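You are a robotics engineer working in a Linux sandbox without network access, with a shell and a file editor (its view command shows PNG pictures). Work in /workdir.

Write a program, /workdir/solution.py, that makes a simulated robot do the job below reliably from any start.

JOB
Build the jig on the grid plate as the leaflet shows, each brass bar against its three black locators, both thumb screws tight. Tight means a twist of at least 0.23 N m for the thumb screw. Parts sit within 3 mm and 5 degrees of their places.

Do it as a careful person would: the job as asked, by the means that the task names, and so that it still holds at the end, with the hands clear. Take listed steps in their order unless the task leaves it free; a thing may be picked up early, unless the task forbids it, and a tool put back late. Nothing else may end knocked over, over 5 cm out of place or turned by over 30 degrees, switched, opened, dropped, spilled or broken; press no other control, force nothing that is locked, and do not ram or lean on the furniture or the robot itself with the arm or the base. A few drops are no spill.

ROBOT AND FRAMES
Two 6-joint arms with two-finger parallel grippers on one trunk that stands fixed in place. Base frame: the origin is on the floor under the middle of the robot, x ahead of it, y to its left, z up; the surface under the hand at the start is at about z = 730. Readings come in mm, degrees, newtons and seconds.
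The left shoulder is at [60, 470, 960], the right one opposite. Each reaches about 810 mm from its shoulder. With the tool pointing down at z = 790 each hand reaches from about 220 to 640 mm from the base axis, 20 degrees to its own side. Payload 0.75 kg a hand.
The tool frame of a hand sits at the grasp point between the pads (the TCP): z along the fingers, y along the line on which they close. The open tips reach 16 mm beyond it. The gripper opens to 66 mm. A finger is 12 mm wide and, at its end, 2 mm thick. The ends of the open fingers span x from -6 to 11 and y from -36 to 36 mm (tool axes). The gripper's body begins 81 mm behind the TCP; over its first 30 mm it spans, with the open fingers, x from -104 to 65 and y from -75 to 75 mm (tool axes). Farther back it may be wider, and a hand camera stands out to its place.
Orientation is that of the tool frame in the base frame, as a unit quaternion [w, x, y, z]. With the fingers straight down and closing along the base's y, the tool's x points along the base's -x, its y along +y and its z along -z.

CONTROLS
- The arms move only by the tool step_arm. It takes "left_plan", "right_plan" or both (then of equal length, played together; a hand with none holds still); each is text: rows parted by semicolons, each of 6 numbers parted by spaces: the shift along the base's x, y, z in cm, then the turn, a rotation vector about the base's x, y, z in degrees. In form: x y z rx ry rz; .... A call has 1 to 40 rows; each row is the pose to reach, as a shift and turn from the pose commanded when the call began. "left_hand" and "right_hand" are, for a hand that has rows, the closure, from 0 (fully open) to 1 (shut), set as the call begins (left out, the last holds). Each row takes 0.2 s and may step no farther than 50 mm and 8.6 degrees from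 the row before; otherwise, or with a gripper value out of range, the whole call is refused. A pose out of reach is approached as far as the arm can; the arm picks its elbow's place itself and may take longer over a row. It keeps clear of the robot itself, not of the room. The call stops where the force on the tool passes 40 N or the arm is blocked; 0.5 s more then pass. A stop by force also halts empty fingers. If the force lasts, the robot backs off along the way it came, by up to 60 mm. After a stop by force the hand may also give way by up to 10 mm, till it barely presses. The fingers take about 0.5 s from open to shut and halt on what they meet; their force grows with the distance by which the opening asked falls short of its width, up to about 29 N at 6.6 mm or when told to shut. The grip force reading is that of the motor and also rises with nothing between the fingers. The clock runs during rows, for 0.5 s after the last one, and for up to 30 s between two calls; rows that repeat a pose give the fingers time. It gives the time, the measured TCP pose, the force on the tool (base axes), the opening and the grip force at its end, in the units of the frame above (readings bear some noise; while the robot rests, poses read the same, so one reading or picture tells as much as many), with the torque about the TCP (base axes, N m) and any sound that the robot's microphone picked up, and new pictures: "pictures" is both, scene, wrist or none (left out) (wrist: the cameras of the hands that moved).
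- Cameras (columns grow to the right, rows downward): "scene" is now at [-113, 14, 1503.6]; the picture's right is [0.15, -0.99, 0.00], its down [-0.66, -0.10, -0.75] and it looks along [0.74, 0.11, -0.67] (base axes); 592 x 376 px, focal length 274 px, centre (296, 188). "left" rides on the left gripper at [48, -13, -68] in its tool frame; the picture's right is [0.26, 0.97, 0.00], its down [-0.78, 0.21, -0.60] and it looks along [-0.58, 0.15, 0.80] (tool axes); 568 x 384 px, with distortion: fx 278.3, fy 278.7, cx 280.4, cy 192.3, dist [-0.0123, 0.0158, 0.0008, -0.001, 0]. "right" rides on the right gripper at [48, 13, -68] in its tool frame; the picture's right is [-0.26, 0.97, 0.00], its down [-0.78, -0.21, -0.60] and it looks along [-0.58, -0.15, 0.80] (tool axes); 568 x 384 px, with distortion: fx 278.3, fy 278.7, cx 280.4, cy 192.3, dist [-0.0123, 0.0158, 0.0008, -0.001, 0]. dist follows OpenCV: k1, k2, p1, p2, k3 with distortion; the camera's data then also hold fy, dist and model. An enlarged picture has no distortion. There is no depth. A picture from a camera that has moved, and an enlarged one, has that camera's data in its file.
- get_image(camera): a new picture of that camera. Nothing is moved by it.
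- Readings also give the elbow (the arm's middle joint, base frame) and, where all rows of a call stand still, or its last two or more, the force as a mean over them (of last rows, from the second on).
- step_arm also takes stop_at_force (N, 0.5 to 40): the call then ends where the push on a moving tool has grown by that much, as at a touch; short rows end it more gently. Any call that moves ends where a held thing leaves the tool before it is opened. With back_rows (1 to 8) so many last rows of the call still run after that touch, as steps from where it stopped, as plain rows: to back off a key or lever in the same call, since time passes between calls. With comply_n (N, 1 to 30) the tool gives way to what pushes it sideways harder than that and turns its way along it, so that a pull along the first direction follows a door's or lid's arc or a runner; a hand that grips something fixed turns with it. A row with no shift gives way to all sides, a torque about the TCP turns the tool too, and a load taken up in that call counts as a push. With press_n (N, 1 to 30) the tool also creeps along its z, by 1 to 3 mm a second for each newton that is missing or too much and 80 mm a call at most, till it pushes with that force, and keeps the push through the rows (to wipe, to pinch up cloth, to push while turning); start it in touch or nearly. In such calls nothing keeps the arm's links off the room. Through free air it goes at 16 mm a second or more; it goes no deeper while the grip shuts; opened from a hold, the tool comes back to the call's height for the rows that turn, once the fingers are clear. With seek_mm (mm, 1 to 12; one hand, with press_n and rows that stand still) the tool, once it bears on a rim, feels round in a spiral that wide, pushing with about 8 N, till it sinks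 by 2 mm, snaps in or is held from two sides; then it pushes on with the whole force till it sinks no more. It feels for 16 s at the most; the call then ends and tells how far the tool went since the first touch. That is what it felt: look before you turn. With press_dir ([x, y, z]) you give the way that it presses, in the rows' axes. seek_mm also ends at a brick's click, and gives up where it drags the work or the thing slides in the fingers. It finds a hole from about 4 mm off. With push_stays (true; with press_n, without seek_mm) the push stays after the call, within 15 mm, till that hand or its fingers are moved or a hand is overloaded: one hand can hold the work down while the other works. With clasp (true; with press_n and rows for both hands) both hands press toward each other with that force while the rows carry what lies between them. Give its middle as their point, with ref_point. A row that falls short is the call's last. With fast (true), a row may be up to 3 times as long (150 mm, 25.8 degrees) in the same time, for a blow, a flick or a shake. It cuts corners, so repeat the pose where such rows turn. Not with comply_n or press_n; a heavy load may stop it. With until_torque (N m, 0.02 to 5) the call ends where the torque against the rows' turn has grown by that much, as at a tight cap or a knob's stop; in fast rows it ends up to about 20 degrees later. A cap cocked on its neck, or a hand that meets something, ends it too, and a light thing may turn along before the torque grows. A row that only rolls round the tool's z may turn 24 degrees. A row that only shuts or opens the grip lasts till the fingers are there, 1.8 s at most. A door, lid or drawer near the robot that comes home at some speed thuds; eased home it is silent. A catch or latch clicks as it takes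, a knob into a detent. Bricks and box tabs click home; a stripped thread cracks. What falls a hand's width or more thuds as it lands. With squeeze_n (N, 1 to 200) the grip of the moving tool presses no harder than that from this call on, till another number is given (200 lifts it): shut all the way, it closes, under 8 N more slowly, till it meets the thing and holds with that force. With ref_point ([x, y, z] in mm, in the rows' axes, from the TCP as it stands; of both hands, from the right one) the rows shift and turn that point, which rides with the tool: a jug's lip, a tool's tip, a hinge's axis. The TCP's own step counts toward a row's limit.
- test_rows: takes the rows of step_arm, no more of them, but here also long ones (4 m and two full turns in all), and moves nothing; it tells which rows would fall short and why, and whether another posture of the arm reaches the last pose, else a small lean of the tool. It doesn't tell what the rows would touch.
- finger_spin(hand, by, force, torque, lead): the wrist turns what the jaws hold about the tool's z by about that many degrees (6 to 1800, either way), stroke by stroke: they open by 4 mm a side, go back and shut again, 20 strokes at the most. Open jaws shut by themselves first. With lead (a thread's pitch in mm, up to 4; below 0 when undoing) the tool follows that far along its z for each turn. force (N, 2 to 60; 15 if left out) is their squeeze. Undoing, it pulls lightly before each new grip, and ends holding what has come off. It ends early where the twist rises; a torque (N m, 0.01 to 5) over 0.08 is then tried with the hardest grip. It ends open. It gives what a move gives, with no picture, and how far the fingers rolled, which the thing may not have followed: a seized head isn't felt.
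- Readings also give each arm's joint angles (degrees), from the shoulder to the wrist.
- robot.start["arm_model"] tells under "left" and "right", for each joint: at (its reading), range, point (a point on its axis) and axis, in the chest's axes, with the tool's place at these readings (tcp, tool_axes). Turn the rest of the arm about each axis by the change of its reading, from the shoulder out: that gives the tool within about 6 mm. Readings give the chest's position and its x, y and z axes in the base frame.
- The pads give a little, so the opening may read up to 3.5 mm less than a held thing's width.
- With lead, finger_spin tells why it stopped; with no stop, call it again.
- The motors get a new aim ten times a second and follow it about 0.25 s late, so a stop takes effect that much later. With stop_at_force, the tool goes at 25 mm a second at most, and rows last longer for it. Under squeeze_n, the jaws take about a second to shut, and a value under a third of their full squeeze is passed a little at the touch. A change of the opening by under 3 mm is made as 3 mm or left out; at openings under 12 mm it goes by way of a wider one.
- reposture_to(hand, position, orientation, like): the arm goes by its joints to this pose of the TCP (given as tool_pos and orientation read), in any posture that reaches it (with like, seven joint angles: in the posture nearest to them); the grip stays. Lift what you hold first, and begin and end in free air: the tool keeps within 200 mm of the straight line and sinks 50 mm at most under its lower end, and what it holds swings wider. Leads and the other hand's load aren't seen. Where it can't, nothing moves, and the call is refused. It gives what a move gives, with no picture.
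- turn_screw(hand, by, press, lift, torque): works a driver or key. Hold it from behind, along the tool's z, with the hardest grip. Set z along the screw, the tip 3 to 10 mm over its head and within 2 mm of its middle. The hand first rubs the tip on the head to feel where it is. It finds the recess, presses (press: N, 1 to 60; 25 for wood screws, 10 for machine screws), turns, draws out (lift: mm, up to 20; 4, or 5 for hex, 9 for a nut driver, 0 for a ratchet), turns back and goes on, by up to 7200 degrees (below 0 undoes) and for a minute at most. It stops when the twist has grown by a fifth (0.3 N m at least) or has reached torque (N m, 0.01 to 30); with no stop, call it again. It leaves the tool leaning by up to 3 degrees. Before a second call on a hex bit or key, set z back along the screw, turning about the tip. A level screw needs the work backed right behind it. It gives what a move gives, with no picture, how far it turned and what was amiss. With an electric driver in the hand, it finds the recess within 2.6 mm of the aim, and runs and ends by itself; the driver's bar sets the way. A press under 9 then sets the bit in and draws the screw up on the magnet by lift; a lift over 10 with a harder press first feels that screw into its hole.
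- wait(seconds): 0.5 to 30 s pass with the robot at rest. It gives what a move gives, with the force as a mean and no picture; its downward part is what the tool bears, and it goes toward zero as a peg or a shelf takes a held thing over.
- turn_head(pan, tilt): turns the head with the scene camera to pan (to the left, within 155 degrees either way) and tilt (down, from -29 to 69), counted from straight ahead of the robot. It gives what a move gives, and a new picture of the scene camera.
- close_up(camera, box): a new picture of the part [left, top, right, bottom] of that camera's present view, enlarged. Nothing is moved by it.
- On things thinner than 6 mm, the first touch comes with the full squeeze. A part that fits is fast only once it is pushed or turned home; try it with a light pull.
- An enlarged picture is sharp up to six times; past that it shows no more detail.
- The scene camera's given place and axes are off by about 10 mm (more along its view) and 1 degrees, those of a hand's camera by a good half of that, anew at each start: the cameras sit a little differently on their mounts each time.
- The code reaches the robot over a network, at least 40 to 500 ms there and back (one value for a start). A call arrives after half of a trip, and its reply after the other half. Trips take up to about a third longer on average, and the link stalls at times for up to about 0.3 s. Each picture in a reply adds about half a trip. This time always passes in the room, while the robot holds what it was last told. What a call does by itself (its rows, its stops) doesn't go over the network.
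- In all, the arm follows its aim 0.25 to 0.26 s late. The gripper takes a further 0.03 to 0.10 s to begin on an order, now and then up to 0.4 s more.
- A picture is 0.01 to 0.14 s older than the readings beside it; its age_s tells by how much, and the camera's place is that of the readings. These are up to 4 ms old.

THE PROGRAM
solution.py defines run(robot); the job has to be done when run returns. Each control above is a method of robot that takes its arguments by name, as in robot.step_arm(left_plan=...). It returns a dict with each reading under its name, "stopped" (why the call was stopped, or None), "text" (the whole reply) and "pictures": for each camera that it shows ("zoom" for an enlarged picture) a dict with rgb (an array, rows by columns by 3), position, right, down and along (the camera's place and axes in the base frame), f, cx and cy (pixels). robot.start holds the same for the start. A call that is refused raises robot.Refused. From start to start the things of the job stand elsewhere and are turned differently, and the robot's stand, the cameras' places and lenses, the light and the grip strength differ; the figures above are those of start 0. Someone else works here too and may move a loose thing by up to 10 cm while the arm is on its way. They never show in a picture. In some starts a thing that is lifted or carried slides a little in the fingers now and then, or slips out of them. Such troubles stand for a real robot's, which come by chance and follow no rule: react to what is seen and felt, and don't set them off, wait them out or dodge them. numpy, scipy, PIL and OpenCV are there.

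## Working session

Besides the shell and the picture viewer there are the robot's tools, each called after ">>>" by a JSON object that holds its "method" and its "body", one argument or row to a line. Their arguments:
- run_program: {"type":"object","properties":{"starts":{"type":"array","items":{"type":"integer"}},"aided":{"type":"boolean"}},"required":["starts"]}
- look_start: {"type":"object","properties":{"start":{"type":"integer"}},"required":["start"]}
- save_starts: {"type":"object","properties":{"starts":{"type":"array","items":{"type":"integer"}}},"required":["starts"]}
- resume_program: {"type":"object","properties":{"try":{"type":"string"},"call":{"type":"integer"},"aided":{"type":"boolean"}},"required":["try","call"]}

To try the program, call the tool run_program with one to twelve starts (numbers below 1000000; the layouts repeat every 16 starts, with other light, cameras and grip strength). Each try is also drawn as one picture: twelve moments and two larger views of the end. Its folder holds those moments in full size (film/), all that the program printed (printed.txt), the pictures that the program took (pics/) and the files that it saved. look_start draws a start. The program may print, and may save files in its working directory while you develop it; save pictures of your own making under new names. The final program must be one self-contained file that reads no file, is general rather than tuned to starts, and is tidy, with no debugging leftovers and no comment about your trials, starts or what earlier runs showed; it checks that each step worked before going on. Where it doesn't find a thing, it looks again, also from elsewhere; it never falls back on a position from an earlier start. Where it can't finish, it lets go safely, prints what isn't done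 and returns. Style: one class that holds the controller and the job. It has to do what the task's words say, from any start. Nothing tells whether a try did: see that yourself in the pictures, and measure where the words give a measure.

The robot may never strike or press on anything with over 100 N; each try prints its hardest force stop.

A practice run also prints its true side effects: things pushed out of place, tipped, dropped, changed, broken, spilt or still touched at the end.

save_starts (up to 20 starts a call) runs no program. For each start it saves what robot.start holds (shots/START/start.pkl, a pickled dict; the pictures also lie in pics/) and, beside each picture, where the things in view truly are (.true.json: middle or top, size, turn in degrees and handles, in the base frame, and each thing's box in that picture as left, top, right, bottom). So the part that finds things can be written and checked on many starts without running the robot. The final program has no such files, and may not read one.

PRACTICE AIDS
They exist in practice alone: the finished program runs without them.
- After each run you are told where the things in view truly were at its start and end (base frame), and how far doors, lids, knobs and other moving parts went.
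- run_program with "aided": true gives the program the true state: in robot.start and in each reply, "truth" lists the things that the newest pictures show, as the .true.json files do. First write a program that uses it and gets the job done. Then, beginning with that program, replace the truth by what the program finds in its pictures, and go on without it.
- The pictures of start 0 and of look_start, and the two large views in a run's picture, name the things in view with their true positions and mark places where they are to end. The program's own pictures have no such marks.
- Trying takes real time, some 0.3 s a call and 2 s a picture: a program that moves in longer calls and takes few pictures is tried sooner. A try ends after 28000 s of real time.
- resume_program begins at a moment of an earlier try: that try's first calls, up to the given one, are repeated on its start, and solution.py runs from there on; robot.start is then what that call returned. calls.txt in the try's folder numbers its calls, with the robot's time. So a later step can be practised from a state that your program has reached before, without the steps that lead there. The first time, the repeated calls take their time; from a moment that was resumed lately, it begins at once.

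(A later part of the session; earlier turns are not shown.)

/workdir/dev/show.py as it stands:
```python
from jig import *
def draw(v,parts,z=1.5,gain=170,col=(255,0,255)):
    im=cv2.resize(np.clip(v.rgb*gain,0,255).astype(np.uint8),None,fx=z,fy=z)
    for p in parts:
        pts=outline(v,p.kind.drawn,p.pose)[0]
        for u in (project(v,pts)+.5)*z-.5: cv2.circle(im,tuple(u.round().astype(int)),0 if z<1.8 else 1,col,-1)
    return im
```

```bash
cd /workdir; cat src/o_*.py src/q_*.py
```

```text
    # ------------------------------------------------------------ handling

    def settle(self, arm, goal, within, point=PINCH, tries=4):
        """Corrects till a point that rides with the tool is over its place; says whether it got there."""
        for left in range(tries, -1, -1):
            miss = carry(self.tool(arm), [point])[0] - carry(goal, [point])[0]
            if length(miss * [1, 1, 0.5]) < within:
                return True
            if left:
                self.follow(arm, [self.joints_for(arm, goal)], hold=2)
        return False

    def set_jaws(self, arm, opening, rows=5, **options):
        return self.send(arm, [arm.aim] * rows, opening, **options)

    def look_at(self, arm, part, view):
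        """Finds the part anew in a hand camera's view."""
        supports = self.obstacles(part)
        view.blockers = view.blockers + supports
        middle = carry(part.pose, [part.kind.middle])[0]
        coarse = weigh_colours(crop(view, middle, part.kind.radius + 45), {piece.colour for piece in part.kind.pieces})
        return locate(part.kind, view, coarse, project(coarse, middle).round(), supports, 20, [part])[0]

    def look_in_hand(self, arm, view):
        """Fits the held part to the view; returns how well it is borne out."""
        part, tool = arm.held, self.tool(arm)
        along = 2 if part.kind.is_round else 0
        expected = part.in_hand
        view.blockers = view.blockers + self.obstacles(part)

        def prior(pose):
            local = inverse(tool) @ pose
            middle = carry(local, [part.kind.middle])[0]
            drift = twist_to(pose, start) / ([5] * 3 + [10 * DEG] * 3)
            return np.r_[middle[1] / 0.7, local[1, along] / (2 * DEG), drift]

        best = (0.0, tool @ expected)
        for pivot in np.array([0, 15, -15, 35, -35, 60, -60, 85, -85]) * DEG:
            start = tool @ frame(spin(1, pivot), PINCH) @ frame(origin=-PINCH) @ expected
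            pose, support = fit_shape(part.kind.drawn, start, [view], prior, (14, 9, 6, 4, 3, 2))
            best = max(best, (support - 0.12 * bool(pivot), pose), key=itemgetter(0))
            if best[0] > 0.5:
                break
        part.in_hand = inverse(tool) @ best[1]
        return best[0]

    def inspect(self, arm, part):
        """Corrects the part's pose by the newest picture of the hand's camera."""
        seen = self.look_at(arm, part, self.hand_view(arm))
        if seen.fill < 0.15 or seen.support < 0.35:
            raise Failed("the %s is not where it was" % part.kind.name)
        vars(part).update(vars(seen))

    @staticmethod
    def grips_as(arm, part):
        return -4.5 < arm.opening - part.kind.width < 1.5

    def check_held(self, arm):
        """Makes sure, by the newest reading and picture, that the part is in the hand, and how it sits."""
        if not self.grips_as(arm, arm.held) or self.look_in_hand(arm, self.hand_view(arm)) < 0.3:
            raise Failed("the %s is not held well" % arm.held.kind.name)

    def stand_off(self, arm, tool, part):
        """A clear pose over the tool's from which the hand's camera has the whole part in view."""
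        backs, rises = mesh(np.array([1, 0.5, 0]) * part.kind.radius, [30, 45, 65])
        poses = shifted(tool, np.outer(rises, Z) - np.outer(backs, (tool @ arm.lens)[:3, 2]))
        gaps = distance(carry(poses, np.vstack([HAND_BODY, finger_points(66)])), self.obstacles()).min(1)
        room = self.joint_room(arm, self.joints_for(arm, poses)) / DEG
        return poses[np.argmax(np.minimum(gaps, 12) + 3 * np.minimum(room, 4) + backs / 25 - rises / 20)]

    def approach(self, part, slot, rests):
        """Brings a hand to where it sees the part, and plans its hold from there."""
        last = None
        for _ in range(5):
            stay = 4 * (last is not None)
            plan = (self.plan_move(part, slot, rests, stay) or self.plan_turn(part, stay)
                    or self.plan_move(part, slot, rests, stay, slack=1.5))
            if plan is None:
                raise Failed("no hand can take the %s" % part.kind.name)
            arm = plan.arm
            posture = self.joints_for(arm, self.stand_off(arm, plan.tool, part))
            if arm is last and abs(posture - arm.q).max() < 20 * DEG:
                return plan
            self.travel(arm, posture, hold=2, opening=min(plan.opening + 14, 66), pictures="wrist")
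            self.inspect(arm, part)
            last = arm
        raise Failed("the %s is not seen clearly" % part.kind.name)

    def grip(self, plan, part):
        """Lowers the open fingers round the part and shuts them."""
        arm, above = plan.arm, shifted(plan.tool, 22 * Z)
        level = shifted(plan.tool, max(self.tool(arm)[2, 3] - plan.tool[2, 3] - 10, 23) * Z)
        self.glide(arm, level, above, hold=2, opening=plan.opening)
        self.settle(arm, above, 1.5)
        self.glide(arm, plan.tool, pace=0.25, hold=2)
        if not self.settle(arm, plan.tool, 1.3, tries=2) and length(twist_to(plan.tool, self.tool(arm))[:3]) > 4:
            raise Failed("the fingers did not get round the %s" % part.kind.name)
        self.set_jaws(arm, 0)

    def lift(self, arm, part):
        if not self.grips_as(arm, part):
            raise Failed("the fingers missed the %s" % part.kind.name)
        arm.held, part.in_hand = part, inverse(self.tool(arm)) @ part.pose
        self.glide(arm, shifted(self.tool(arm), part.kind.hover * Z), hold=2, pictures="wrist")
        self.check_held(arm)

    def hold_for(self, arm, goal, stay=0.0):
        """The tool pose and the opening with which to leave the held part at the goal."""
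        part = arm.held
        rate = self.rate_holds(arm, part.kind, goal.pose, inverse(part.in_hand)[None], self.obstacles(part), stay, 2.5)
        if not np.isfinite(rate.cost[0]):
            raise Failed("the %s can't be put down as it is held" % part.kind.name)
        return rate.tool[0], rate.opening[0]

    def hover_over(self, arm, goal, look=True):
        """Brings the held part over the goal and looks at both; returns what hold_for gives then."""
        above = shifted(self.hold_for(arm, goal)[0], arm.held.kind.hover * Z)
        self.travel(arm, self.joints_for(arm, above), hold=2, pictures="wrist")
        if look:
            self.add_sighting(arm, self.hand_view(arm))
            self.check_held(arm)
        return self.hold_for(arm, goal, stay=4)

    def held_pose(self, arm):
        return self.tool(arm) @ arm.held.in_hand

    def release(self, arm, opening):
        arm.held.pose, part, arm.held = self.held_pose(arm), arm.held, None
        self.withdraw(arm, part, opening)

    def withdraw(self, arm, part, opening):
        """Opens the jaws, lifts the hand off the part and takes a picture of it."""
        self.set_jaws(arm, opening, rows=3)
        tool = self.tool(arm)
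        away = self.stand_off(arm, tool, part)
        self.glide(arm, shifted(tool, max(away[2, 3] - tool[2, 3] - 10, 23) * Z), away, hold=2, pictures="wrist")

    def enter(self, arm, pose, mouth):
        """Lowers the held part, turned as in that pose, till its tip is in the hole with that mouth."""
        part = arm.held
        inward = unit((arm.mount[:3, 3] - mouth) * [1, 1, 0])
        tip = part.kind.foot * Z
        for attempt in range(14):
            offset = 0.7 * inward + spin(2, 2.4 * attempt) @ X * 0.6 * np.sqrt(max(attempt - 2, 0))
            tool = frame(pose[:3, :3], mouth + offset - pose[:3, :3] @ tip) @ inverse(part.in_hand)
            self.glide(arm, shifted(tool, 3 * Z), hold=2, **({"pictures": "wrist"} if attempt % 2 else {}))
            if attempt % 2:
                self.add_sighting(arm, self.hand_view(arm))
                self.check_held(arm)
            self.settle(arm, shifted(tool, 3 * Z), 0.7, carry(part.in_hand, [tip])[0])
            self.glide(arm, shifted(tool, -7 * Z), pace=0.2, hold=2, learn=False)
            if carry(self.held_pose(arm), [tip])[0, 2] < mouth[2] - 2:
                return
        raise Failed("the %s did not find its hole" % part.kind.name)

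    def seat_peg(self, arm, slot):
        tool, opening = self.hover_over(arm, slot)
        self.enter(arm, tool @ arm.held.in_hand, slot.pose[:3, 3])
        for push in (3, 8, 14):
            self.glide(arm, shifted(tool, -push * Z), pace=0.2, hold=2, learn=False)
            if self.held_pose(arm)[2, 3] < 1.0:
                break
        self.glide(arm, tool, hold=1, learn=False)
        self.release(arm, opening)

    def lay_bar(self, arm, slot):
        """Sets the bar on its pads a little clear of the locators and slides it against them."""
        tool, opening = self.hover_over(arm, slot)
        toward = np.array([1, -np.sign(slot.pose[1, 3]), 0])
        self.glide(arm, shifted(tool, 20 * Z - 3 * toward), hold=2)
        self.settle(arm, shifted(tool, 20 * Z - 3 * toward), 1.2)
        self.glide(arm, shifted(tool, Z - 3 * toward), pace=0.2, hold=2)
        self.glide(arm, shifted(tool, 5 * toward - Z), pace=0.1, hold=2, learn=False)
        self.release(arm, opening)

    def put_down(self, arm, goal, look=True):
        tool, opening = self.hover_over(arm, goal, look)
        self.glide(arm, shifted(tool, 3 * Z), hold=2)
        self.settle(arm, shifted(tool, 3 * Z), 0.7)
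        self.glide(arm, shifted(tool, -1.5 * Z), pace=0.1, hold=2, learn=False)
        self.release(arm, opening)

    def start_screw(self, arm, slot):
        """Puts the screw through the strap's hole and stands it in the mouth of the thread."""
        strap = min((part for part in self.parts if part.kind is STRAP),
                    key=lambda part: length(part.pose[:3, 3] - slot.pose[:3, 3]))
        tool, opening = self.hover_over(arm, slot)
        view = self.hand_view(arm)
        if in_picture(view, project(view, strap.pose[:3, 3]), 25):
            self.inspect(arm, strap)
        self.enter(arm, tool @ arm.held.in_hand, carry(strap.pose, [STRAP.high * Z])[0])
        tool = self.hold_for(arm, slot, stay=4)[0]
        self.glide(arm, shifted(tool, 10 * Z), pace=0.25, hold=2)
        self.settle(arm, shifted(tool, 10 * Z), 0.7)
        self.glide(arm, shifted(tool, Z), pace=0.2, hold=2, learn=False)
        if self.held_pose(arm)[2, 3] > slot.pose[2, 3] + 9:
            raise Failed("the thumb screw does not go through the strap")
        self.release(arm, opening)

    def stroke_arc(self, arm, slot):
        """Tool poses round the screw's head when it is down, clockwise, as far as the arm can turn it."""
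        head, arcs = carry(slot.pose, [SCREW.middle])[0], []
        azimuths = heading(head - arm.mount[:3, 3]) + np.arange(90, -91, -5) * DEG
        for tilt in np.arange(12, 55, 4) * DEG:
            tools = pointing(head, azimuths, tilt) @ frame(origin=-PINCH)
            free = self.joint_room(arm, self.joints_for(arm, shifted(tools, 5 * Z))) > 6 * DEG
            free &= distance(carry(tools, HAND_BODY), self.obstacles()).min(1) > 8
            arcs += [tools[run][free[run]] for run in np.split(np.arange(len(free)), np.flatnonzero(~free))]
        return max(arcs, key=len)

    def head_offset(self, arm, slot):
        """By the newest picture, how far the head of the screw in this slot is from its final place."""
        start = frame(origin=(*slot.pose[:2, 3], slot.part.pose[2, 3]))
        pose, support = fit_shape([SCREW.drawn[0], SCREW.drawn[-1]], start, [self.hand_view(arm)],
                                  lambda pose: twist_to(pose, start) / [0.5, 0.5, 3, 0.01, 0.01, 0.01])
        if support < 0.3:
            raise Failed("the thumb screw is not seen in its place")
        slot.part.pose = pose
        return pose[:3, 3] - slot.pose[:3, 3]

    def stroke(self, arm, tools, opening, **options):
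        """Sets the jaws and swings the hand through the poses; returns the clockwise twist that it then feels."""
        self.swing(arm, self.joints_for(arm, tools), wait=3, opening=opening, **options)
        return self.reply[arm.name + "_ft_torque"][2]

    def tighten(self, slot):
        """Turns the screw in, stroke by stroke, till it is down and two strokes have met the twist for tight."""
        arm, arc = max(((arm, self.stroke_arc(arm, slot)) for arm in self.arms), key=lambda pair: len(pair[1]))
        if len(arc) < 8:
            raise Failed("no hand can turn the thumb screw")
        half, two_turns = len(arc) // 2, 144 // len(arc) + 1
        offset = (slot.part.pose[2, 3] - slot.pose[2, 3]) * Z
        self.travel(arm, self.joints_for(arm, shifted(arc[half], 35 * Z)), opening=46)
        self.glide(arm, shifted(arc[half], offset))
        idle, twists, heights = [self.stroke(arm, shifted(arc[half:], offset), 46)], [], []
        while np.sum(twists - np.median(idle) >= TIGHT) < 2:
            self.stroke(arm, shifted(arc[::-1], offset), 46, hold=2, pictures="wrist")
            offset = self.head_offset(arm, slot)
            heights.append(offset[2])
            if len(heights) > two_turns and heights[-1 - two_turns] - heights[-1] < 0.6:
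                break
            offset[:2] *= offset[2] < 3
            self.settle(arm, shifted(arc[0], offset), 1.5, tries=2)
            twist = self.stroke(arm, shifted(arc, offset - (3 if offset[2] > 3 else 1) * Z), 0, learn=False)
            if not self.grips_as(arm, slot.part):
                raise Failed("the fingers missed the thumb screw")
            (idle if offset[2] > 2.5 else twists).append(twist)
        self.withdraw(arm, slot.part, 46)
        if heights[-1] > 2:
            raise Failed("the thumb screw does not draw in")
        if max(twists, default=0) - np.median(idle) < TIGHT:
            raise Failed("the thumb screw is not tight")

    def set_aside(self, arm):
        """Puts the held part down on the table, as steadily as the hold allows."""
        part, places = arm.held, []
        for spot in self.free_spots(part):
            places += resting_poses(part.kind, spot)
            for tilt in (0, 25):
                turn = (pointing(spot, heading(spot - arm.mount[:3, 3]), tilt * DEG) @ part.in_hand)[:3, :3]
                places.append(Record(pose=touching(part.kind, turn, spot + 4 * Z), risk=12))
        holds, obstacles = inverse(part.in_hand)[None], self.obstacles(part)
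        self.put_down(arm, min(places, key=lambda place: place.risk + self.rate_holds(
            arm, part.kind, place.pose, holds, obstacles, 1, 2.5).cost[0]), look=False)

    def clear(self, arm):
        """Gets the hand away from the work and empty, whatever it was doing."""
        if arm.held and arm.opening < 4:
            arm.held = None
        if not arm.held and arm.opening > 4:
            self.set_jaws(arm, min(arm.opening + 8, 66), rows=3)
        rise = (arm.held.kind.hover if arm.held else 45) * (self.tool(arm)[2, 3] < 90)
        if rise:
            self.glide(arm, shifted(self.tool(arm), rise * Z), hold=1)
        if arm.held:
            self.set_aside(arm)

    # ------------------------------------------------------------ the job

    def slots(self):
        return [slot for step in self.steps for slot in step]

    def loose_parts(self, kind):
        return [part for part in self.parts if part.kind is kind and all(slot.part is not part for slot in self.slots())]

    def park(self):
        for arm in self.arms:
            if abs(arm.q - self.PARK).max() > 8 * DEG:
                self.travel(arm, self.PARK)

    def covered(self, slot):
        """Whether a part of a later step rests on this slot's."""
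        above = [(other.kind.pieces, other.pose) for other in self.slots()
                 if other.part and other.pose[2, 3] > slot.pose[2, 3]]
        return distance(carry(slot.pose, slot.kind.skin) + 3 * Z, above).min() < -1.5

    def in_place(self, slot, view):
        """Fits the slot's part to the view; says whether it is seen there, and None if too little of it shows."""
        part, view = slot.part, Record(**{**vars(view), "blockers": self.obstacles(slot.part)})
        if len(outline(view, part.kind.pieces, part.pose)[0]) < 15:
            return None
        start, spread = (part.pose, [1, 1, 1, 0.01, 0.01, 1]) if part.kind.is_round else (
            slot.pose, [9, 9, 0.3, 0.01, 0.01, 1])
        pose, support = fit_shape(part.kind.drawn, start, [view], lambda pose: twist_to(pose, start) / spread)
        if support > 0.4 and not part.kind.is_round:
            part.pose = pose
        return bool(support > 0.4 and (part.kind.is_round or lies_at(part, slot.pose, 2.4, 4 * DEG)))

    def survey(self):
        """With the scene camera, checks the parts that are in their slots and finds the others anew."""
        self.park()
        view = self.scene_view(np.transpose(mesh([-260, 230], [-560, 560], [TABLE_TOP, 20])))
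        centre_on_plate(view)
        earlier, self.parts = self.parts, [slot.part for slot in self.slots() if slot.part]
        doubted = [slot for slot in self.slots()
                   if slot.part and not self.covered(slot) and self.in_place(slot, view) is False]
        self.parts = [slot.part for slot in self.slots() if slot.part and all(slot is not other for other in doubted)]
        view.blockers = [body for body in self.obstacles() if body is not self.deck]
        wanted = [(kind, kind.count - sum(part.kind is kind for part in self.parts)) for kind in KINDS]
        self.parts += find_parts(view, [entry for entry in wanted if entry[1]], self.parts, view.blockers, earlier)
        for slot in doubted:
            if len(self.loose_parts(slot.kind)) > sum(other.kind is slot.kind and not other.part for other in self.slots()):
                slot.part, slot.done, slot.failures = None, False, slot.failures + 1
            else:
                self.parts.append(slot.part)
        for slot in self.slots():
            for part in self.loose_parts(slot.kind):
                self.accept(part, slot, 2.4)

    @staticmethod
    def accept(part, slot, within):
        """Books the part into the slot if it sits there; a screw may still stand high."""
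        rise = np.clip(part.pose[2, 3] - slot.pose[2, 3], 0, 7 * (part.kind is SCREW)) * Z
        if not slot.part and lies_at(part, shifted(slot.pose, rise), within, (8 if part.kind.is_round else 4) * DEG):
            slot.part, slot.done = part, part.kind is not SCREW
            if part.kind.is_round:
                part.pose = shifted(slot.pose, rise)

    def fill(self, slot):
        """Brings a part into the slot, first of all one that lies on the plate, and tightens it if it is a screw."""
        if not slot.part:
            parts, side = self.loose_parts(slot.kind), np.sign(slot.pose[1, 3])
            if not parts:
                raise Failed("no loose %s is seen" % slot.kind.name)
            parts.sort(key=lambda part: np.inf if (abs(part.pose[:2, 3]) < [90, 150]).all() else part.pose[1, 3] * side)
            part = parts[-1 - slot.failures // 3 % len(parts)]
            self.bring(part, slot)
            self.accept(part, slot, 3.0)
            if not slot.part:
                raise Failed("the %s does not sit in its place" % part.kind.name)
        if slot.kind is SCREW:
            self.tighten(slot)
            slot.done = True

    def bring(self, part, slot):
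        """Takes the part to the slot, turning it or handing it over by way of the table where need be."""
        finish = {BAR.name: self.lay_bar, STRAP.name: self.put_down, SCREW.name: self.start_screw}
        rests = []
        for _ in range(6):
            plan = self.approach(part, slot, rests)
            self.grip(plan, part)
            if plan.goal is None:
                part.pose = plan.turned
                self.withdraw(plan.arm, part, 66)
            else:
                self.lift(plan.arm, part)
                leave = finish.get(part.kind.name, self.seat_peg) if plan.goal is slot else self.put_down
                leave(plan.arm, plan.goal)
                part.stance = plan.goal.stance
            if plan.goal is slot and part.kind is SCREW:
                return
            self.inspect(plan.arm, part)
            if plan.goal is slot:
                return
        raise Failed("the %s can't be turned the right way" % part.kind.name)

    def recover(self):
        """Empties both hands and takes them out of the way."""
        for arm in self.arms:
            for attempt in range(4):
                try:
                    if arm.held or abs(arm.q - self.PARK).max() > 8 * DEG:
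                        self.clear(arm)
                        self.travel(arm, self.PARK)
                    break
                except Failed as trouble:
                    print("while clearing the hand:", trouble)

    def next_slot(self):
        """The leaflet's first step that is not done, and the slot in it to work on; None when all are done."""
        return next(((number, min((slot for slot in step if not slot.done), key=lambda slot: slot.failures // 2))
                     for number, step in enumerate(self.steps) if not all(slot.done for slot in step)), (None, None))

    def build(self):
        """Fills the slots in the leaflet's order, and looks at everything anew after each step and each mishap."""
        while True:
            self.survey()
            step, slot = self.next_slot()
            if slot is None:
                return
            if slot.failures >= 8:
                raise Failed("gave up on a %s" % slot.kind.name)
            try:
                while self.next_slot()[0] == step:
                    slot = self.next_slot()[1]
                    self.fill(slot)
            except Failed as trouble:
                print(trouble)
                slot.failures += 1
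                self.recover()

    def get_ready(self):
        for arm in self.arms:
            self.swing(arm, [self.PARK])
        self.find_plate()
        for arm in self.arms:
            self.calibrate(arm)

    def do_job(self):
        try:
            self.get_ready()
            self.build()
        except Failed as trouble:
            print("stopped:", trouble)
            self.recover()
        for slot in self.slots():
            if not slot.done:
                print("not done: %s at (%.0f, %.0f) on the plate" % (slot.kind.name, *slot.pose[:2, 3]))


def run(robot):
    JigBuilder(robot).do_job()
```

```bash
cd /workdir; cat dev/d.py dev/sub.py dev/lg.sh dev/km.py dev/t37.py dev/t34.py; ls runs | tail -30
```

```text
"""logging subclass"""
from h import *
import jig, traceback
class Counter:
    def __init__(s,r,n=0): s.r=r; s.n=n; s.start=r.start; s.Refused=r.Refused
    def __getattr__(s,k):
        f=getattr(s.r,k)
        def g(**kw):
            s.n+=1; return f(**kw)
        return g
LOG=[None]
def log(*a):
    if LOG[0] is None: LOG[0]=open('log.txt','w')
    print(*a,file=LOG[0],flush=True)
def v3(v): return '(%s)'%' '.join('%.1f'%x for x in v)
def jpg(name,im): cv2.imwrite(name+'.jpg',im[...,::-1],[1,88])
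class Enough(Exception): pass
ROWS=open('rows.txt','w') if __import__('os').path.basename(sys.argv[0])[:1]!='t' else None
class Dev(JigBuilder):
    verbose=False; limit=1600; most=7
    def tag(s): return 'c%d t%.0f'%(s.robot.n,s.reply['clock'])
    def force(s,a): return v3(s.reply[a.name+'_contact_force'])
    def look_at(s,arm,part,view):
        s.keep('look',arm,part)
        t=time.process_time(); new=super().look_at(arm,part,view)
        log('  ',s.tag(),'look',ps(new),'d',v3(new.pose[:3,3]-part.pose[:3,3]),'%.1fs'%(time.process_time()-t))
        jpg('k%04d_look'%s.robot.n,draw(view,[new])); return new
    def look_in_hand(s,arm,view):
        s.keep('hand',arm,arm.held); e=arm.held.in_hand; sup=super().look_in_hand(arm,view); t=twist_to(s.tool(arm)@arm.held.in_hand,s.tool(arm)@e)
        k=arm.held.kind; ax=2 if k.is_round else 0
        log('  ',s.tag(),'hand s%.2f'%sup,'w%.1f'%arm.opening,v3(t[:3]),'%.1fdeg'%(np.arccos(min(1,e[:3,ax]@arm.held.in_hand[:3,ax]))/DEG))
        jpg('k%04d_hand'%s.robot.n,draw(view,[Record(kind=k,pose=s.held_pose(arm))])); return sup
    def plan_move(s,part,goal,*a,**k):
        t=time.process_time(); p=super().plan_move(part,goal,*a,**k)
        log('   plan',p and '%s c%.1f tilt%.0f az%.0f op%.0f %s'%(p.arm.name,p.cost,180-tilt(p.tool),heading(p.tool[:3,2])/DEG,p.opening,'direct' if p.goal is goal else 'via '+v3(p.goal.pose[:3,3])+p.goal.stance),'%.1fs'%(time.process_time()-t)); return p
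    def plan_turn(s,part,*a):
        p=super().plan_turn(part,*a); log('   turn',p and '%s c%.1f tilt%.0f az%.0f by%.0f'%(p.arm.name,p.cost,180-tilt(p.tool),heading(p.tool[:3,2])/DEG,twist_to(p.turned,part.pose)[5]/DEG)); return p
    def head_offset(s,arm,slot):
        try: o=super().head_offset(arm,slot)
        finally: jpg('k%04d_head'%s.robot.n,draw(s.hand_view(arm),[slot.part],1))
        log('  ',s.tag(),'head',v3(o)); return o
    def stroke(s,arm,tools,opening,**k):
        t=s.reply['clock']; r=super().stroke(arm,tools,opening,**k); m=twist_to(s.tool(arm),tools[-1])
        if 'pictures' not in k: log('     ',s.tag(),'stroke n%d'%len(tools),'%.1fs'%(s.reply['clock']-t),'Tz',r,'g',s.reply[arm.name+'_gripper_force'],'F',s.force(arm),'miss',v3(m[:3]),'%.1fdeg'%(m[5]/DEG))
        return r
    def send(s,arm,aims,*a,**k):
        if s.reply['clock']>s.limit or sum(x.failures for x in s.slots())>s.most: raise Enough()
        t=s.reply['clock']
        try: r=super().send(arm,aims,*a,**k)
        except Failed as e: log('     ',s.tag(),'STOP',str(e)[:90]); raise
        print(s.robot.n,len(aims),'%.1f'%(s.reply['clock']-t),file=ROWS)
        if not r: log('     ',s.tag(),'REACH')
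        return r
    def in_place(s,slot,view):
        r=super().in_place(slot,view)
        if not r or not slot.kind.is_round: log('      in_place',r,ps(slot.part))
        return r
    def enter(s,arm,pose,mouth):
        n=s.robot.n; super().enter(arm,pose,mouth); log('  ',s.tag(),'entered after',s.robot.n-n)
    def calibrate(s,a):
        super().calibrate(a); log(s.tag(),'calibrated',a.name,len(a.sightings),a.errors.round(1))
    def glide(s,arm,*goals,**k):
        r=super().glide(arm,*goals,**k)
        if s.verbose:
            m=twist_to(s.tool(arm),goals[-1]); log('     ',s.tag(),'glide miss',v3(m[:3]),v3(m[3:]/DEG),'F',s.force(arm),'part',v3(s.held_pose(arm)[:3,3]) if arm.held else '')
        return r
    def survey(s):
        t=time.process_time(); views=[]; old=[Record(**vars(p)) for p in s.parts]; orig=s.scene_view
        s.scene_view=lambda r:(views.append(orig(r)),views[-1])[1]
        s.keep('survey',None,None)
        try: super().survey()
        finally: del s.scene_view
        log(s.tag(),'survey %.1fs'%(time.process_time()-t),len(s.parts))
        for p in s.parts:
            if all(sl.part is not p for sl in s.slots()) and not any(o.kind is p.kind and lies_at(o,p.pose,2,.1) for o in old): log('     ',ps(p))
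        jpg('k%04d_survey'%s.robot.n,draw(views[-1],s.parts,1)); v=views[-1]
        dump(Record(rgb=v.rgb.astype(np.float16),f=v.f,centre=v.centre,pose=v.pose),'v%04d.pkl'%s.robot.n)
        for sl in s.slots():
            if sl.part and not sl.kind.is_round and s.covered(sl): s.in_place(sl,v)
    def fill(s,slot):
        s.save(); log(s.tag(),'FILL',slot.kind.name,v3(slot.pose[:3,3]))
        try: return super().fill(slot)
        except Failed as e: log(s.tag(),'FAILED',e); raise
    def keep(s,what,arm,part):
        dump(({k:v for k,v in vars(s).items() if k not in('robot','view','scene','get_ready','save','scene_view','send','head_offset')},arm,part),'k%04d_%s.pkl'%(s.robot.n,what))
    def save(s):
        dump({k:v for k,v in vars(s).items() if k not in('robot','view','send','head_offset')},'s%d.pkl'%s.robot.n)
def resume(robot,run,n,cls=Dev,f=None):
    b=load(Counter(robot,n),'%s/%s'%(run,f or 's%d.pkl'%n),cls)
    if not hasattr(b,'steps'): b.steps=leaflet_steps()
    return b
def kept(p):
    d,arm,part=undump('/workdir/runs/'+p); b=JigBuilder.__new__(JigBuilder); vars(b).update(d); return b,arm,part
def full(robot):
    b=Dev(Counter(robot))
    try: b.do_job()
    except Enough: print('ENOUGH')
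    finally: fin(b)
def fin(b):
    b.save(); log(b.tag(),'END'); ROWS.flush(); print(b.tag(),'filled',sum(s.done for s in b.slots()),'failures',sum(s.failures for s in b.slots()))
def go_on(robot,run,n):
    b=resume(robot,run,n); b.get_ready=lambda:None; b.save=lambda:dump({k:v for k,v in vars(b).items() if k not in('robot','view','get_ready','save','keep','survey')},'s%d.pkl'%b.robot.n)
    try: b.do_job()
    except Enough: print('ENOUGH')
    finally: fin(b)
def sub(f,a,b,n=1):
    f='/workdir/src/'+[x for x in __import__('os').listdir('/workdir/src') if x.startswith(f)][0]
    s=open(f).read(); assert s.count(a)==n,(f,a,s.count(a)); open(f,'w').write(s.replace(a,b))
#!/bin/sh
# lg.sh RUN from to : log lines by call number
awk -v a=$2 -v z=$3 '{ if (match($0,/c[0-9]+ t/)) n=substr($0,RSTART+1,RLENGTH-3)+0 } n>=a && n<=z' /workdir/runs/$1/log.txt | sed 's/  */ /g' | cut -c1-${4:-150}
import sys,glob,cv2,numpy as np
# km.py RUN cols scale call...   montage of k-pictures
run,cols,sc=sys.argv[1],int(sys.argv[2]),float(sys.argv[3]); ims=[]
for c in sys.argv[4:]:
    r,c=c.split(':') if ':' in c else (run,c)
    for f in sorted(glob.glob('/workdir/runs/%s/k%04d_*.jpg'%(r,int(c)))):
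        im=cv2.resize(cv2.imread(f)[::-1,::-1],(int(852*sc),int(576*sc)),interpolation=cv2.INTER_AREA); cv2.putText(im,f.split('/')[-1][1:-4],(3,14),0,.45,(0,255,255),1); ims.append(im)
while len(ims)%cols: ims.append(ims[0]*0)
cv2.imwrite('/workdir/pics/a.png',np.vstack([np.hstack(ims[i:i+cols]) for i in range(0,len(ims),cols)]))
from d import *
import glob
def cases(runs):
  for run in runs:
    seq=[]
    for f in sorted(glob.glob('/workdir/runs/%s/k*_[lh][oa]*.pkl'%run),key=lambda f:(f[-13:-9],f[-8]=='l')):
        b,arm,part=kept(f[14:])
        if 'hand' in f: seq.append((b,arm)); continue
        sl=[s for s in b.slots() if s.kind is part.kind and length(s.pose[:3,3]-part.pose[:3,3])<8]
        if sl and part.kind.is_round and seq and hasattr(part,'in_hand'): yield run[4:]+' '+f[-13:-9],seq,part.pose@inverse(part.in_hand),sl[0],part
        seq=[]
if __name__=='__main__':
  E=[]
  for name,seq,tool,slot,part in cases(sys.argv[2:]):
    b,arm=seq[0]; h0=arm.held.in_hand.copy(); m=carry(h0,[part.kind.middle])[0]; h=shifted(h0,-m[1]*Y); out=[h]; sups=[]
    h=h0
    for b,arm in seq[:2]:
        arm.held.in_hand=h; sups.append(b.look_in_hand(arm,b.hand_view(arm))); h=arm.held.in_hand
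    out+=[h,part.in_hand]
    cam=tool@arm.lens; ray=unit(slot.pose[:3,3]+part.kind.middle-cam[:3,3]); u=unit(ray*[1,1,0]); w=np.cross(Z,u)
    e=[[(carry(tool@x,[[0,0,-6]])[0]-slot.pose[:3,3]+6*Z)@a for a in(u,w,Z)] for x in out]; E.append(e)
    if sys.argv[1]=='v' or sys.argv[1]=='b' and length(np.array(e[1][:2]))>1.8: print(name,part.kind.name[:4],'ray%.0f'%(np.arcsin(-ray[2])/DEG),*map(v3,e),np.round(sups,2))
  E=np.array(E); print(len(E),'mean',*map(v3,E.mean(0)),'\n med',*map(v3,np.median(E,0)),'\n rms',*[x.round(2) for x in np.sqrt((E**2).mean(0))],'\n mad',*[x.round(2) for x in np.median(abs(E),0)])
from d import *
import glob,os
def colours(b,arm,part,pose):
    view=b.hand_view(arm); sh=view.rgb.shape[:2]
    ways=rays(view,np.dstack(np.meshgrid(range(sh[1]),range(sh[0])))).reshape(-1,3)
    dep,which,n=cast(view.pose[:3,3],ways,part.kind.pieces[:1],pose)
    for pcs,P in view.blockers: which[cast(view.pose[:3,3],ways,pcs,P,2.)[0]<dep]=-1
    h,s,v=hue_saturation_value(cv2.blur(view.rgb,(3,3))); out=''
    for name,m in (('top',n[:,2]>.7),('side',abs(n[:,2])<.5)):
        m=cv2.erode((m&(which>=0)).reshape(sh).astype(np.uint8),np.ones((7,7)))>0
        if m.sum()>30: out+=' %s h%s s%s v%s L%.2f|'%(name,np.percentile(h[m],[10,90]).round().astype(int),np.percentile(s[m],[10,90]),np.percentile(v[m],[10,90]),likeness(view.rgb[m],part.kind.colour).mean())
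    m=(cv2.dilate((which>=0).reshape(sh).astype(np.uint8),np.ones((41,41)))>0)&~(cv2.dilate((which>=0).reshape(sh).astype(np.uint8),np.ones((9,9)))>0)&(abs(h-40)<15)&(s>.15)
    if m.sum()>200: out+=' wood h%s s%s'%(np.percentile(h[m],[10,90]).round().astype(int),np.percentile(s[m],[50,95]))
    return out
for f in sorted(glob.glob('/workdir/runs/02[67]_*/k*_[lh][oa]*.pkl')):
    b,arm,part=kept(f[14:])
    if part.kind is not KN[sys.argv[1]]: continue
    key=(f.split('/')[3],tuple((part.pose[:2,3]/20).round()),f[-8:])
    if key==globals().get('last'): continue
    last=key; o=colours(b,arm,part,b.held_pose(arm) if 'hand' in f else part.pose)
    if len(sys.argv)<3 or any(float(x[:4])<.7 for x in o.split('L')[1:]): print(f[18:-4],o)
011_start3
012_start0
012_start5
012_start7
013_start5
013_start7
014_start5
014_start7
015_start0
015_start10
015_start3
015_start5
016_start5
017_start5
018_start5
019_start5
020_start5
021_start5
022_start5
023_start5
024_start5
025_start5
026_start0
026_start10
026_start3
026_start5
027_start1
027_start15
027_start4
027_start9
```

```bash
cd /workdir; cat dev/h.py | head -60; grep -n "FAILED\|STOP\|REACH" runs/027_start{1,4}/log.txt; grep -n "stroke\|head" runs/027_start1/log.txt | sed 's/  */ /g' | cut -c1-120 | head -70
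```

```text
"""dev harness"""
from jig import *
from show import draw
import pickle, time, sys
np.set_printoptions(precision=2,suppress=True,linewidth=200)
KN={k.name:k for k in KINDS}
class Pk(pickle.Pickler):
    def persistent_id(s,o):
        if o is FIXTURES: return 'FIX'
        for k in KINDS:
            if o is k: return k.name
            if o is k.pieces: return 'p:'+k.name
class Up(pickle.Unpickler):
    def persistent_load(s,i): return FIXTURES if i=='FIX' else KN[i[2:]].pieces if i[:2]=='p:' else KN[i]
def dump(o,p):
    with open(p,'wb') as f: Pk(f).dump(o)
def undump(p): return Up(open(p,'rb')).load()
def save(b,p='state.pkl'): dump({k:v for k,v in vars(b).items() if k!='robot'},p)
def load(robot,p,cls=None):
    cls=cls or JigBuilder; b=cls.__new__(cls); vars(b).update(undump(p if p[0]=='/' else '/workdir/runs/'+p)); b.robot=robot; return b
def put(name,im): cv2.imwrite(name,im[...,::-1])
def tilt(pose): return np.arccos(pose[2,2].clip(-1,1))/DEG
def ps(p): return '%s %s t%.0f y%.0f %s f%.2f s%.2f'%(p.kind.name,p.pose[:3,3].round(1),tilt(p.pose),heading(p.pose[:3,2 if p.kind.is_round else 0])/DEG,p.stance,p.fill,p.support)
runs/027_start4/log.txt:174:c371 t791 FAILED the fingers missed the strap
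198: c408 t875 stroke n16 2.9s Tz 0.11 g 0.1 F (-19.5 13.2 0.0) miss (-0.8 0.1 -0.3) 0.2deg
199: c409 t879 head (0.4 0.3 4.1)
200: c410 t884 stroke n31 4.6s Tz 0.15 g 33.2 F (-21.0 13.6 3.2) miss (-0.5 -1.6 2.4) -0.2deg
201: c411 t889 head (0.4 0.2 3.7)
202: c412 t894 stroke n31 4.7s Tz 0.16 g 33.4 F (-19.9 14.3 3.5) miss (-0.3 -0.9 2.9) -0.4deg
203: c413 t900 head (0.4 0.3 3.2)
204: c414 t904 stroke n31 4.6s Tz 0.1 g 32.4 F (-18.8 12.4 3.2) miss (-0.0 -0.5 3.5) 0.1deg
205: c415 t910 head (0.4 0.2 2.7)
206: c416 t914 stroke n31 4.6s Tz 0.17 g 33.0 F (-19.1 12.7 1.0) miss (-0.7 -1.1 1.0) -0.4deg
207: c417 t920 head (0.5 0.3 2.1)
208: c418 t925 stroke n31 4.8s Tz 0.14 g 33.1 F (8.1 -6.4 5.2) miss (-0.4 -1.4 0.9) -0.2deg
209: c419 t930 head (0.4 0.2 1.6)
210: c420 t935 stroke n31 4.6s Tz 0.11 g 33.1 F (-19.2 13.9 1.4) miss (-0.6 -1.1 1.2) -0.5deg
211: c421 t940 head (0.3 0.3 1.1)
212: c422 t945 stroke n31 4.7s Tz 0.09 g 32.9 F (-21.2 14.3 3.3) miss (0.0 -0.7 1.8) -0.2deg
213: c423 t950 head (0.5 0.2 0.6)
214: c424 t955 stroke n31 4.7s Tz 0.09 g 32.7 F (-19.6 13.3 2.3) miss (-1.2 -1.8 0.6) -0.3deg
215: c425 t960 head (0.5 0.2 0.2)
216: c426 t965 stroke n31 4.6s Tz 0.15 g 33.2 F (-20.2 13.9 1.4) miss (-0.5 -1.0 0.6) -0.1deg
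217: c427 t970 head (0.5 0.2 -0.6)
218: c428 t975 stroke n31 4.7s Tz 0.41 g 32.8 F (-20.7 12.8 2.6) miss (-1.7 -3.8 1.0) 0.1deg
219: c429 t981 head (0.5 0.2 -0.9)
220: c432 t988 stroke n31 4.6s Tz 0.53 g 32.7 F (-18.4 13.0 2.9) miss (-0.7 -1.1 0.1) 0.6deg
228: c454 t1039 stroke n19 3.0s Tz 0.12 g 0.1 F (-15.4 -14.2 0.9) miss (-0.9 0.6 1.0) -0.2deg
229: c455 t1044 head (-0.5 0.4 4.0)
230: c456 t1049 stroke n37 4.7s Tz 0.17 g 32.8 F (-16.2 -16.6 3.1) miss (-0.7 0.4 3.0) 0.2deg
231: c457 t1054 head (-0.4 0.6 3.3)
232: c458 t1058 stroke n37 4.7s Tz 0.18 g 32.7 F (-17.1 -15.1 3.0) miss (-0.4 -0.0 2.6) 0.1deg
233: c459 t1064 head (-0.3 0.5 2.7)
234: c460 t1068 stroke n37 4.6s Tz 0.12 g 33.2 F (-16.0 -15.6 0.3) miss (-0.2 -0.3 1.0) -0.2deg
235: c461 t1073 head (-0.5 0.5 2.1)
236: c462 t1078 stroke n37 4.7s Tz 0.14 g 32.7 F (-16.5 -16.6 0.2) miss (0.6 -1.0 1.2) -0.2deg
237: c463 t1083 head (-0.4 0.5 1.6)
238: c465 t1089 stroke n37 4.6s Tz 0.18 g 32.4 F (-14.8 -14.8 1.6) miss (0.1 -0.6 1.0) 0.0deg
239: c466 t1094 head (-0.4 0.4 0.8)
240: c467 t1099 stroke n37 4.6s Tz 0.2 g 33.3 F (-15.5 -14.8 1.6) miss (-0.1 -1.0 -0.5) -0.1deg
241: c468 t1104 head (-0.8 0.4 0.0)
242: c469 t1108 stroke n37 4.6s Tz 0.18 g 33.1 F (-17.2 -16.4 1.7) miss (0.7 -1.7 0.5) -0.6deg
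243: c470 t1113 head (-1.0 0.2 -0.6)
244: c471 t1118 stroke n37 4.7s Tz 0.23 g 33.1 F (-15.6 -15.6 1.5) miss (0.9 -1.5 1.1) 0.2deg
245: c472 t1123 head (-1.0 0.2 -1.3)
246: c473 t1128 stroke n37 4.7s Tz 0.49 g 33.0 F (-16.2 -17.6 2.3) miss (1.4 -1.9 0.6) 0.6deg
247: c474 t1132 head (-0.8 0.2 -1.1)
248: c475 t1137 stroke n37 4.6s Tz 0.41 g 33.0 F (-15.8 -16.2 0.8) miss (0.6 -1.4 0.8) 0.5deg
```

```bash
cd /workdir; grep -n "FAILED" runs/027_start{9,15}/log.txt runs/026_*/log.txt | sed 's/  */ /g'; cat dev/t18.py
```

```text
runs/027_start9/log.txt:120:c288 t643 FAILED the red pin does not sit in its place
runs/027_start9/log.txt:154:c359 t807 FAILED the brass bar is not where it was
runs/027_start9/log.txt:160:c369 t828 FAILED the brass bar is not where it was
runs/027_start9/log.txt:173:c393 t885 FAILED the brass bar is not where it was
runs/027_start9/log.txt:180:c403 t904 FAILED the brass bar is not where it was
runs/027_start9/log.txt:187:c413 t925 FAILED the brass bar is not where it was
runs/027_start9/log.txt:194:c423 t945 FAILED the brass bar is not where it was
runs/027_start9/log.txt:201:c433 t965 FAILED the brass bar is not where it was
runs/027_start15/log.txt:158:c370 t810 FAILED the heel post does not sit in its place
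runs/027_start15/log.txt:175:c406 t889 FAILED the brass bar is not held well
runs/027_start15/log.txt:182:c423 t921 FAILED the brass bar is not where it was
runs/027_start15/log.txt:188:c433 t938 FAILED the brass bar is not where it was
runs/027_start15/log.txt:194:c443 t956 FAILED the brass bar is not where it was
runs/027_start15/log.txt:200:c453 t974 FAILED the brass bar is not where it was
runs/027_start15/log.txt:206:c463 t993 FAILED the brass bar is not where it was
runs/027_start15/log.txt:212:c473 t1011 FAILED the brass bar is not where it was
runs/026_start0/log.txt:176:c318 t694 FAILED the brass bar is not where it was
runs/026_start0/log.txt:189:c336 t734 FAILED the left arm was stopped: stopped in row 4 (left hand): the force on the tool passed its limit at 40 N (the readings are from after the stop); the commanded pose is now the measured one
runs/026_start0/log.txt:209:c369 t798 FAILED no hand can take the brass bar
runs/026_start0/log.txt:219:c377 t806 FAILED no hand can take the brass bar
runs/026_start0/log.txt:229:c383 t806 FAILED no hand can take the brass bar
runs/026_start0/log.txt:239:c389 t806 FAILED no hand can take the brass bar
runs/026_start0/log.txt:249:c395 t806 FAILED no hand can take the brass bar
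runs/026_start0/log.txt:259:c401 t806 FAILED no hand can take the brass bar
runs/026_start3/log.txt:81:c134 t322 FAILED the right arm was stopped: stopped in row 7 (right hand): the held thing left the tool; the commanded pose is now the measured one
runs/026_start3/log.txt:159:c246 t601 FAILED the red pin is not where it was
runs/026_start3/log.txt:214:c335 t877 FAILED the red pin can't be turned the right way
runs/026_start3/log.txt:334:c537 t1376 FAILED the strap is not where it was
runs/026_start3/log.txt:379:c664 t1722 FAILED the thumb screw does not draw in
runs/026_start3/log.txt:416:c762 t2006 FAILED the thumb screw does not draw in
runs/026_start3/log.txt:419:c771 t2015 FAILED no loose thumb screw is seen
runs/026_start3/log.txt:422:c777 t2015 FAILED no loose thumb screw is seen
runs/026_start3/log.txt:425:c783 t2015 FAILED no loose thumb screw is seen
runs/026_start3/log.txt:428:c789 t2015 FAILED no loose thumb screw is seen
runs/026_start3/log.txt:431:c795 t2015 FAILED no loose thumb screw is seen
runs/026_start3/log.txt:434:c801 t2015 FAILED no loose thumb screw is seen
runs/026_start3/log.txt:437:c807 t2015 FAILED no loose thumb screw is seen
runs/026_start3/log.txt:440:c813 t2015 FAILED no loose thumb screw is seen
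runs/026_start3/log.txt:443:c819 t2015 FAILED no loose thumb screw is seen
runs/026_start3/log.txt:446:c825 t2015 FAILED no loose thumb screw is seen
runs/026_start3/log.txt:449:c831 t2015 FAILED no loose thumb screw is seen
runs/026_start3/log.txt:452:c837 t2015 FAILED no loose thumb screw is seen
runs/026_start3/log.txt:455:c843 t2015 FAILED no loose thumb screw is seen
runs/026_start5/log.txt:209:c326 t787 FAILED the strap is not where it was
runs/026_start5/log.txt:283:c518 t1353 FAILED the thumb screw does not draw in
runs/026_start5/log.txt:286:c527 t1362 FAILED no loose thumb screw is seen
runs/026_start5/log.txt:289:c533 t1362 FAILED no loose thumb screw is seen
runs/026_start5/log.txt:292:c539 t1362 FAILED no loose thumb screw is seen
runs/026_start5/log.txt:295:c545 t1362 FAILED no loose thumb screw is seen
runs/026_start5/log.txt:298:c551 t1362 FAILED no loose thumb screw is seen
runs/026_start5/log.txt:301:c557 t1362 FAILED no loose thumb screw is seen
runs/026_start5/log.txt:304:c563 t1362 FAILED no loose thumb screw is seen
from h import *
S=pickle.load(open('scenes.pkl','rb')); ims=[]
for s,k,c in eval(sys.argv[1]):
    v,T=S[s]; v.blockers=[(FIXTURES,ORIGIN)]; weigh_colours(v,{k.colour,'steel'}); print(s,c)
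    g=[Record(pose=frame(spin(1,-15*DEG),(-27.5,c[1],-7)),stance='askew',cost=.0499)] if k is LOCATOR else []
    u=project(v,np.array(c,float)).round(); P=locate(k,v,v,u,v.blockers,int(k.radius*.6)+4,guesses=g)
    for p in P[:int(sys.argv[2])]: print('   ',ps(p),'area %d sh %.2f score %d'%(p.area,p.shading,p.score),p.cost,rest_gaps(k,p.pose,p.stance,v.blockers))
    c=crop(v,np.array(c,float),60); ims.append(cv2.resize(draw(c,P[:1],3),(400,400)))
while len(ims)%4: ims.append(ims[0]*0)
put('../pics/a.png',np.vstack([np.hstack(ims[i:i+4]) for i in range(0,len(ims),4)]))
```

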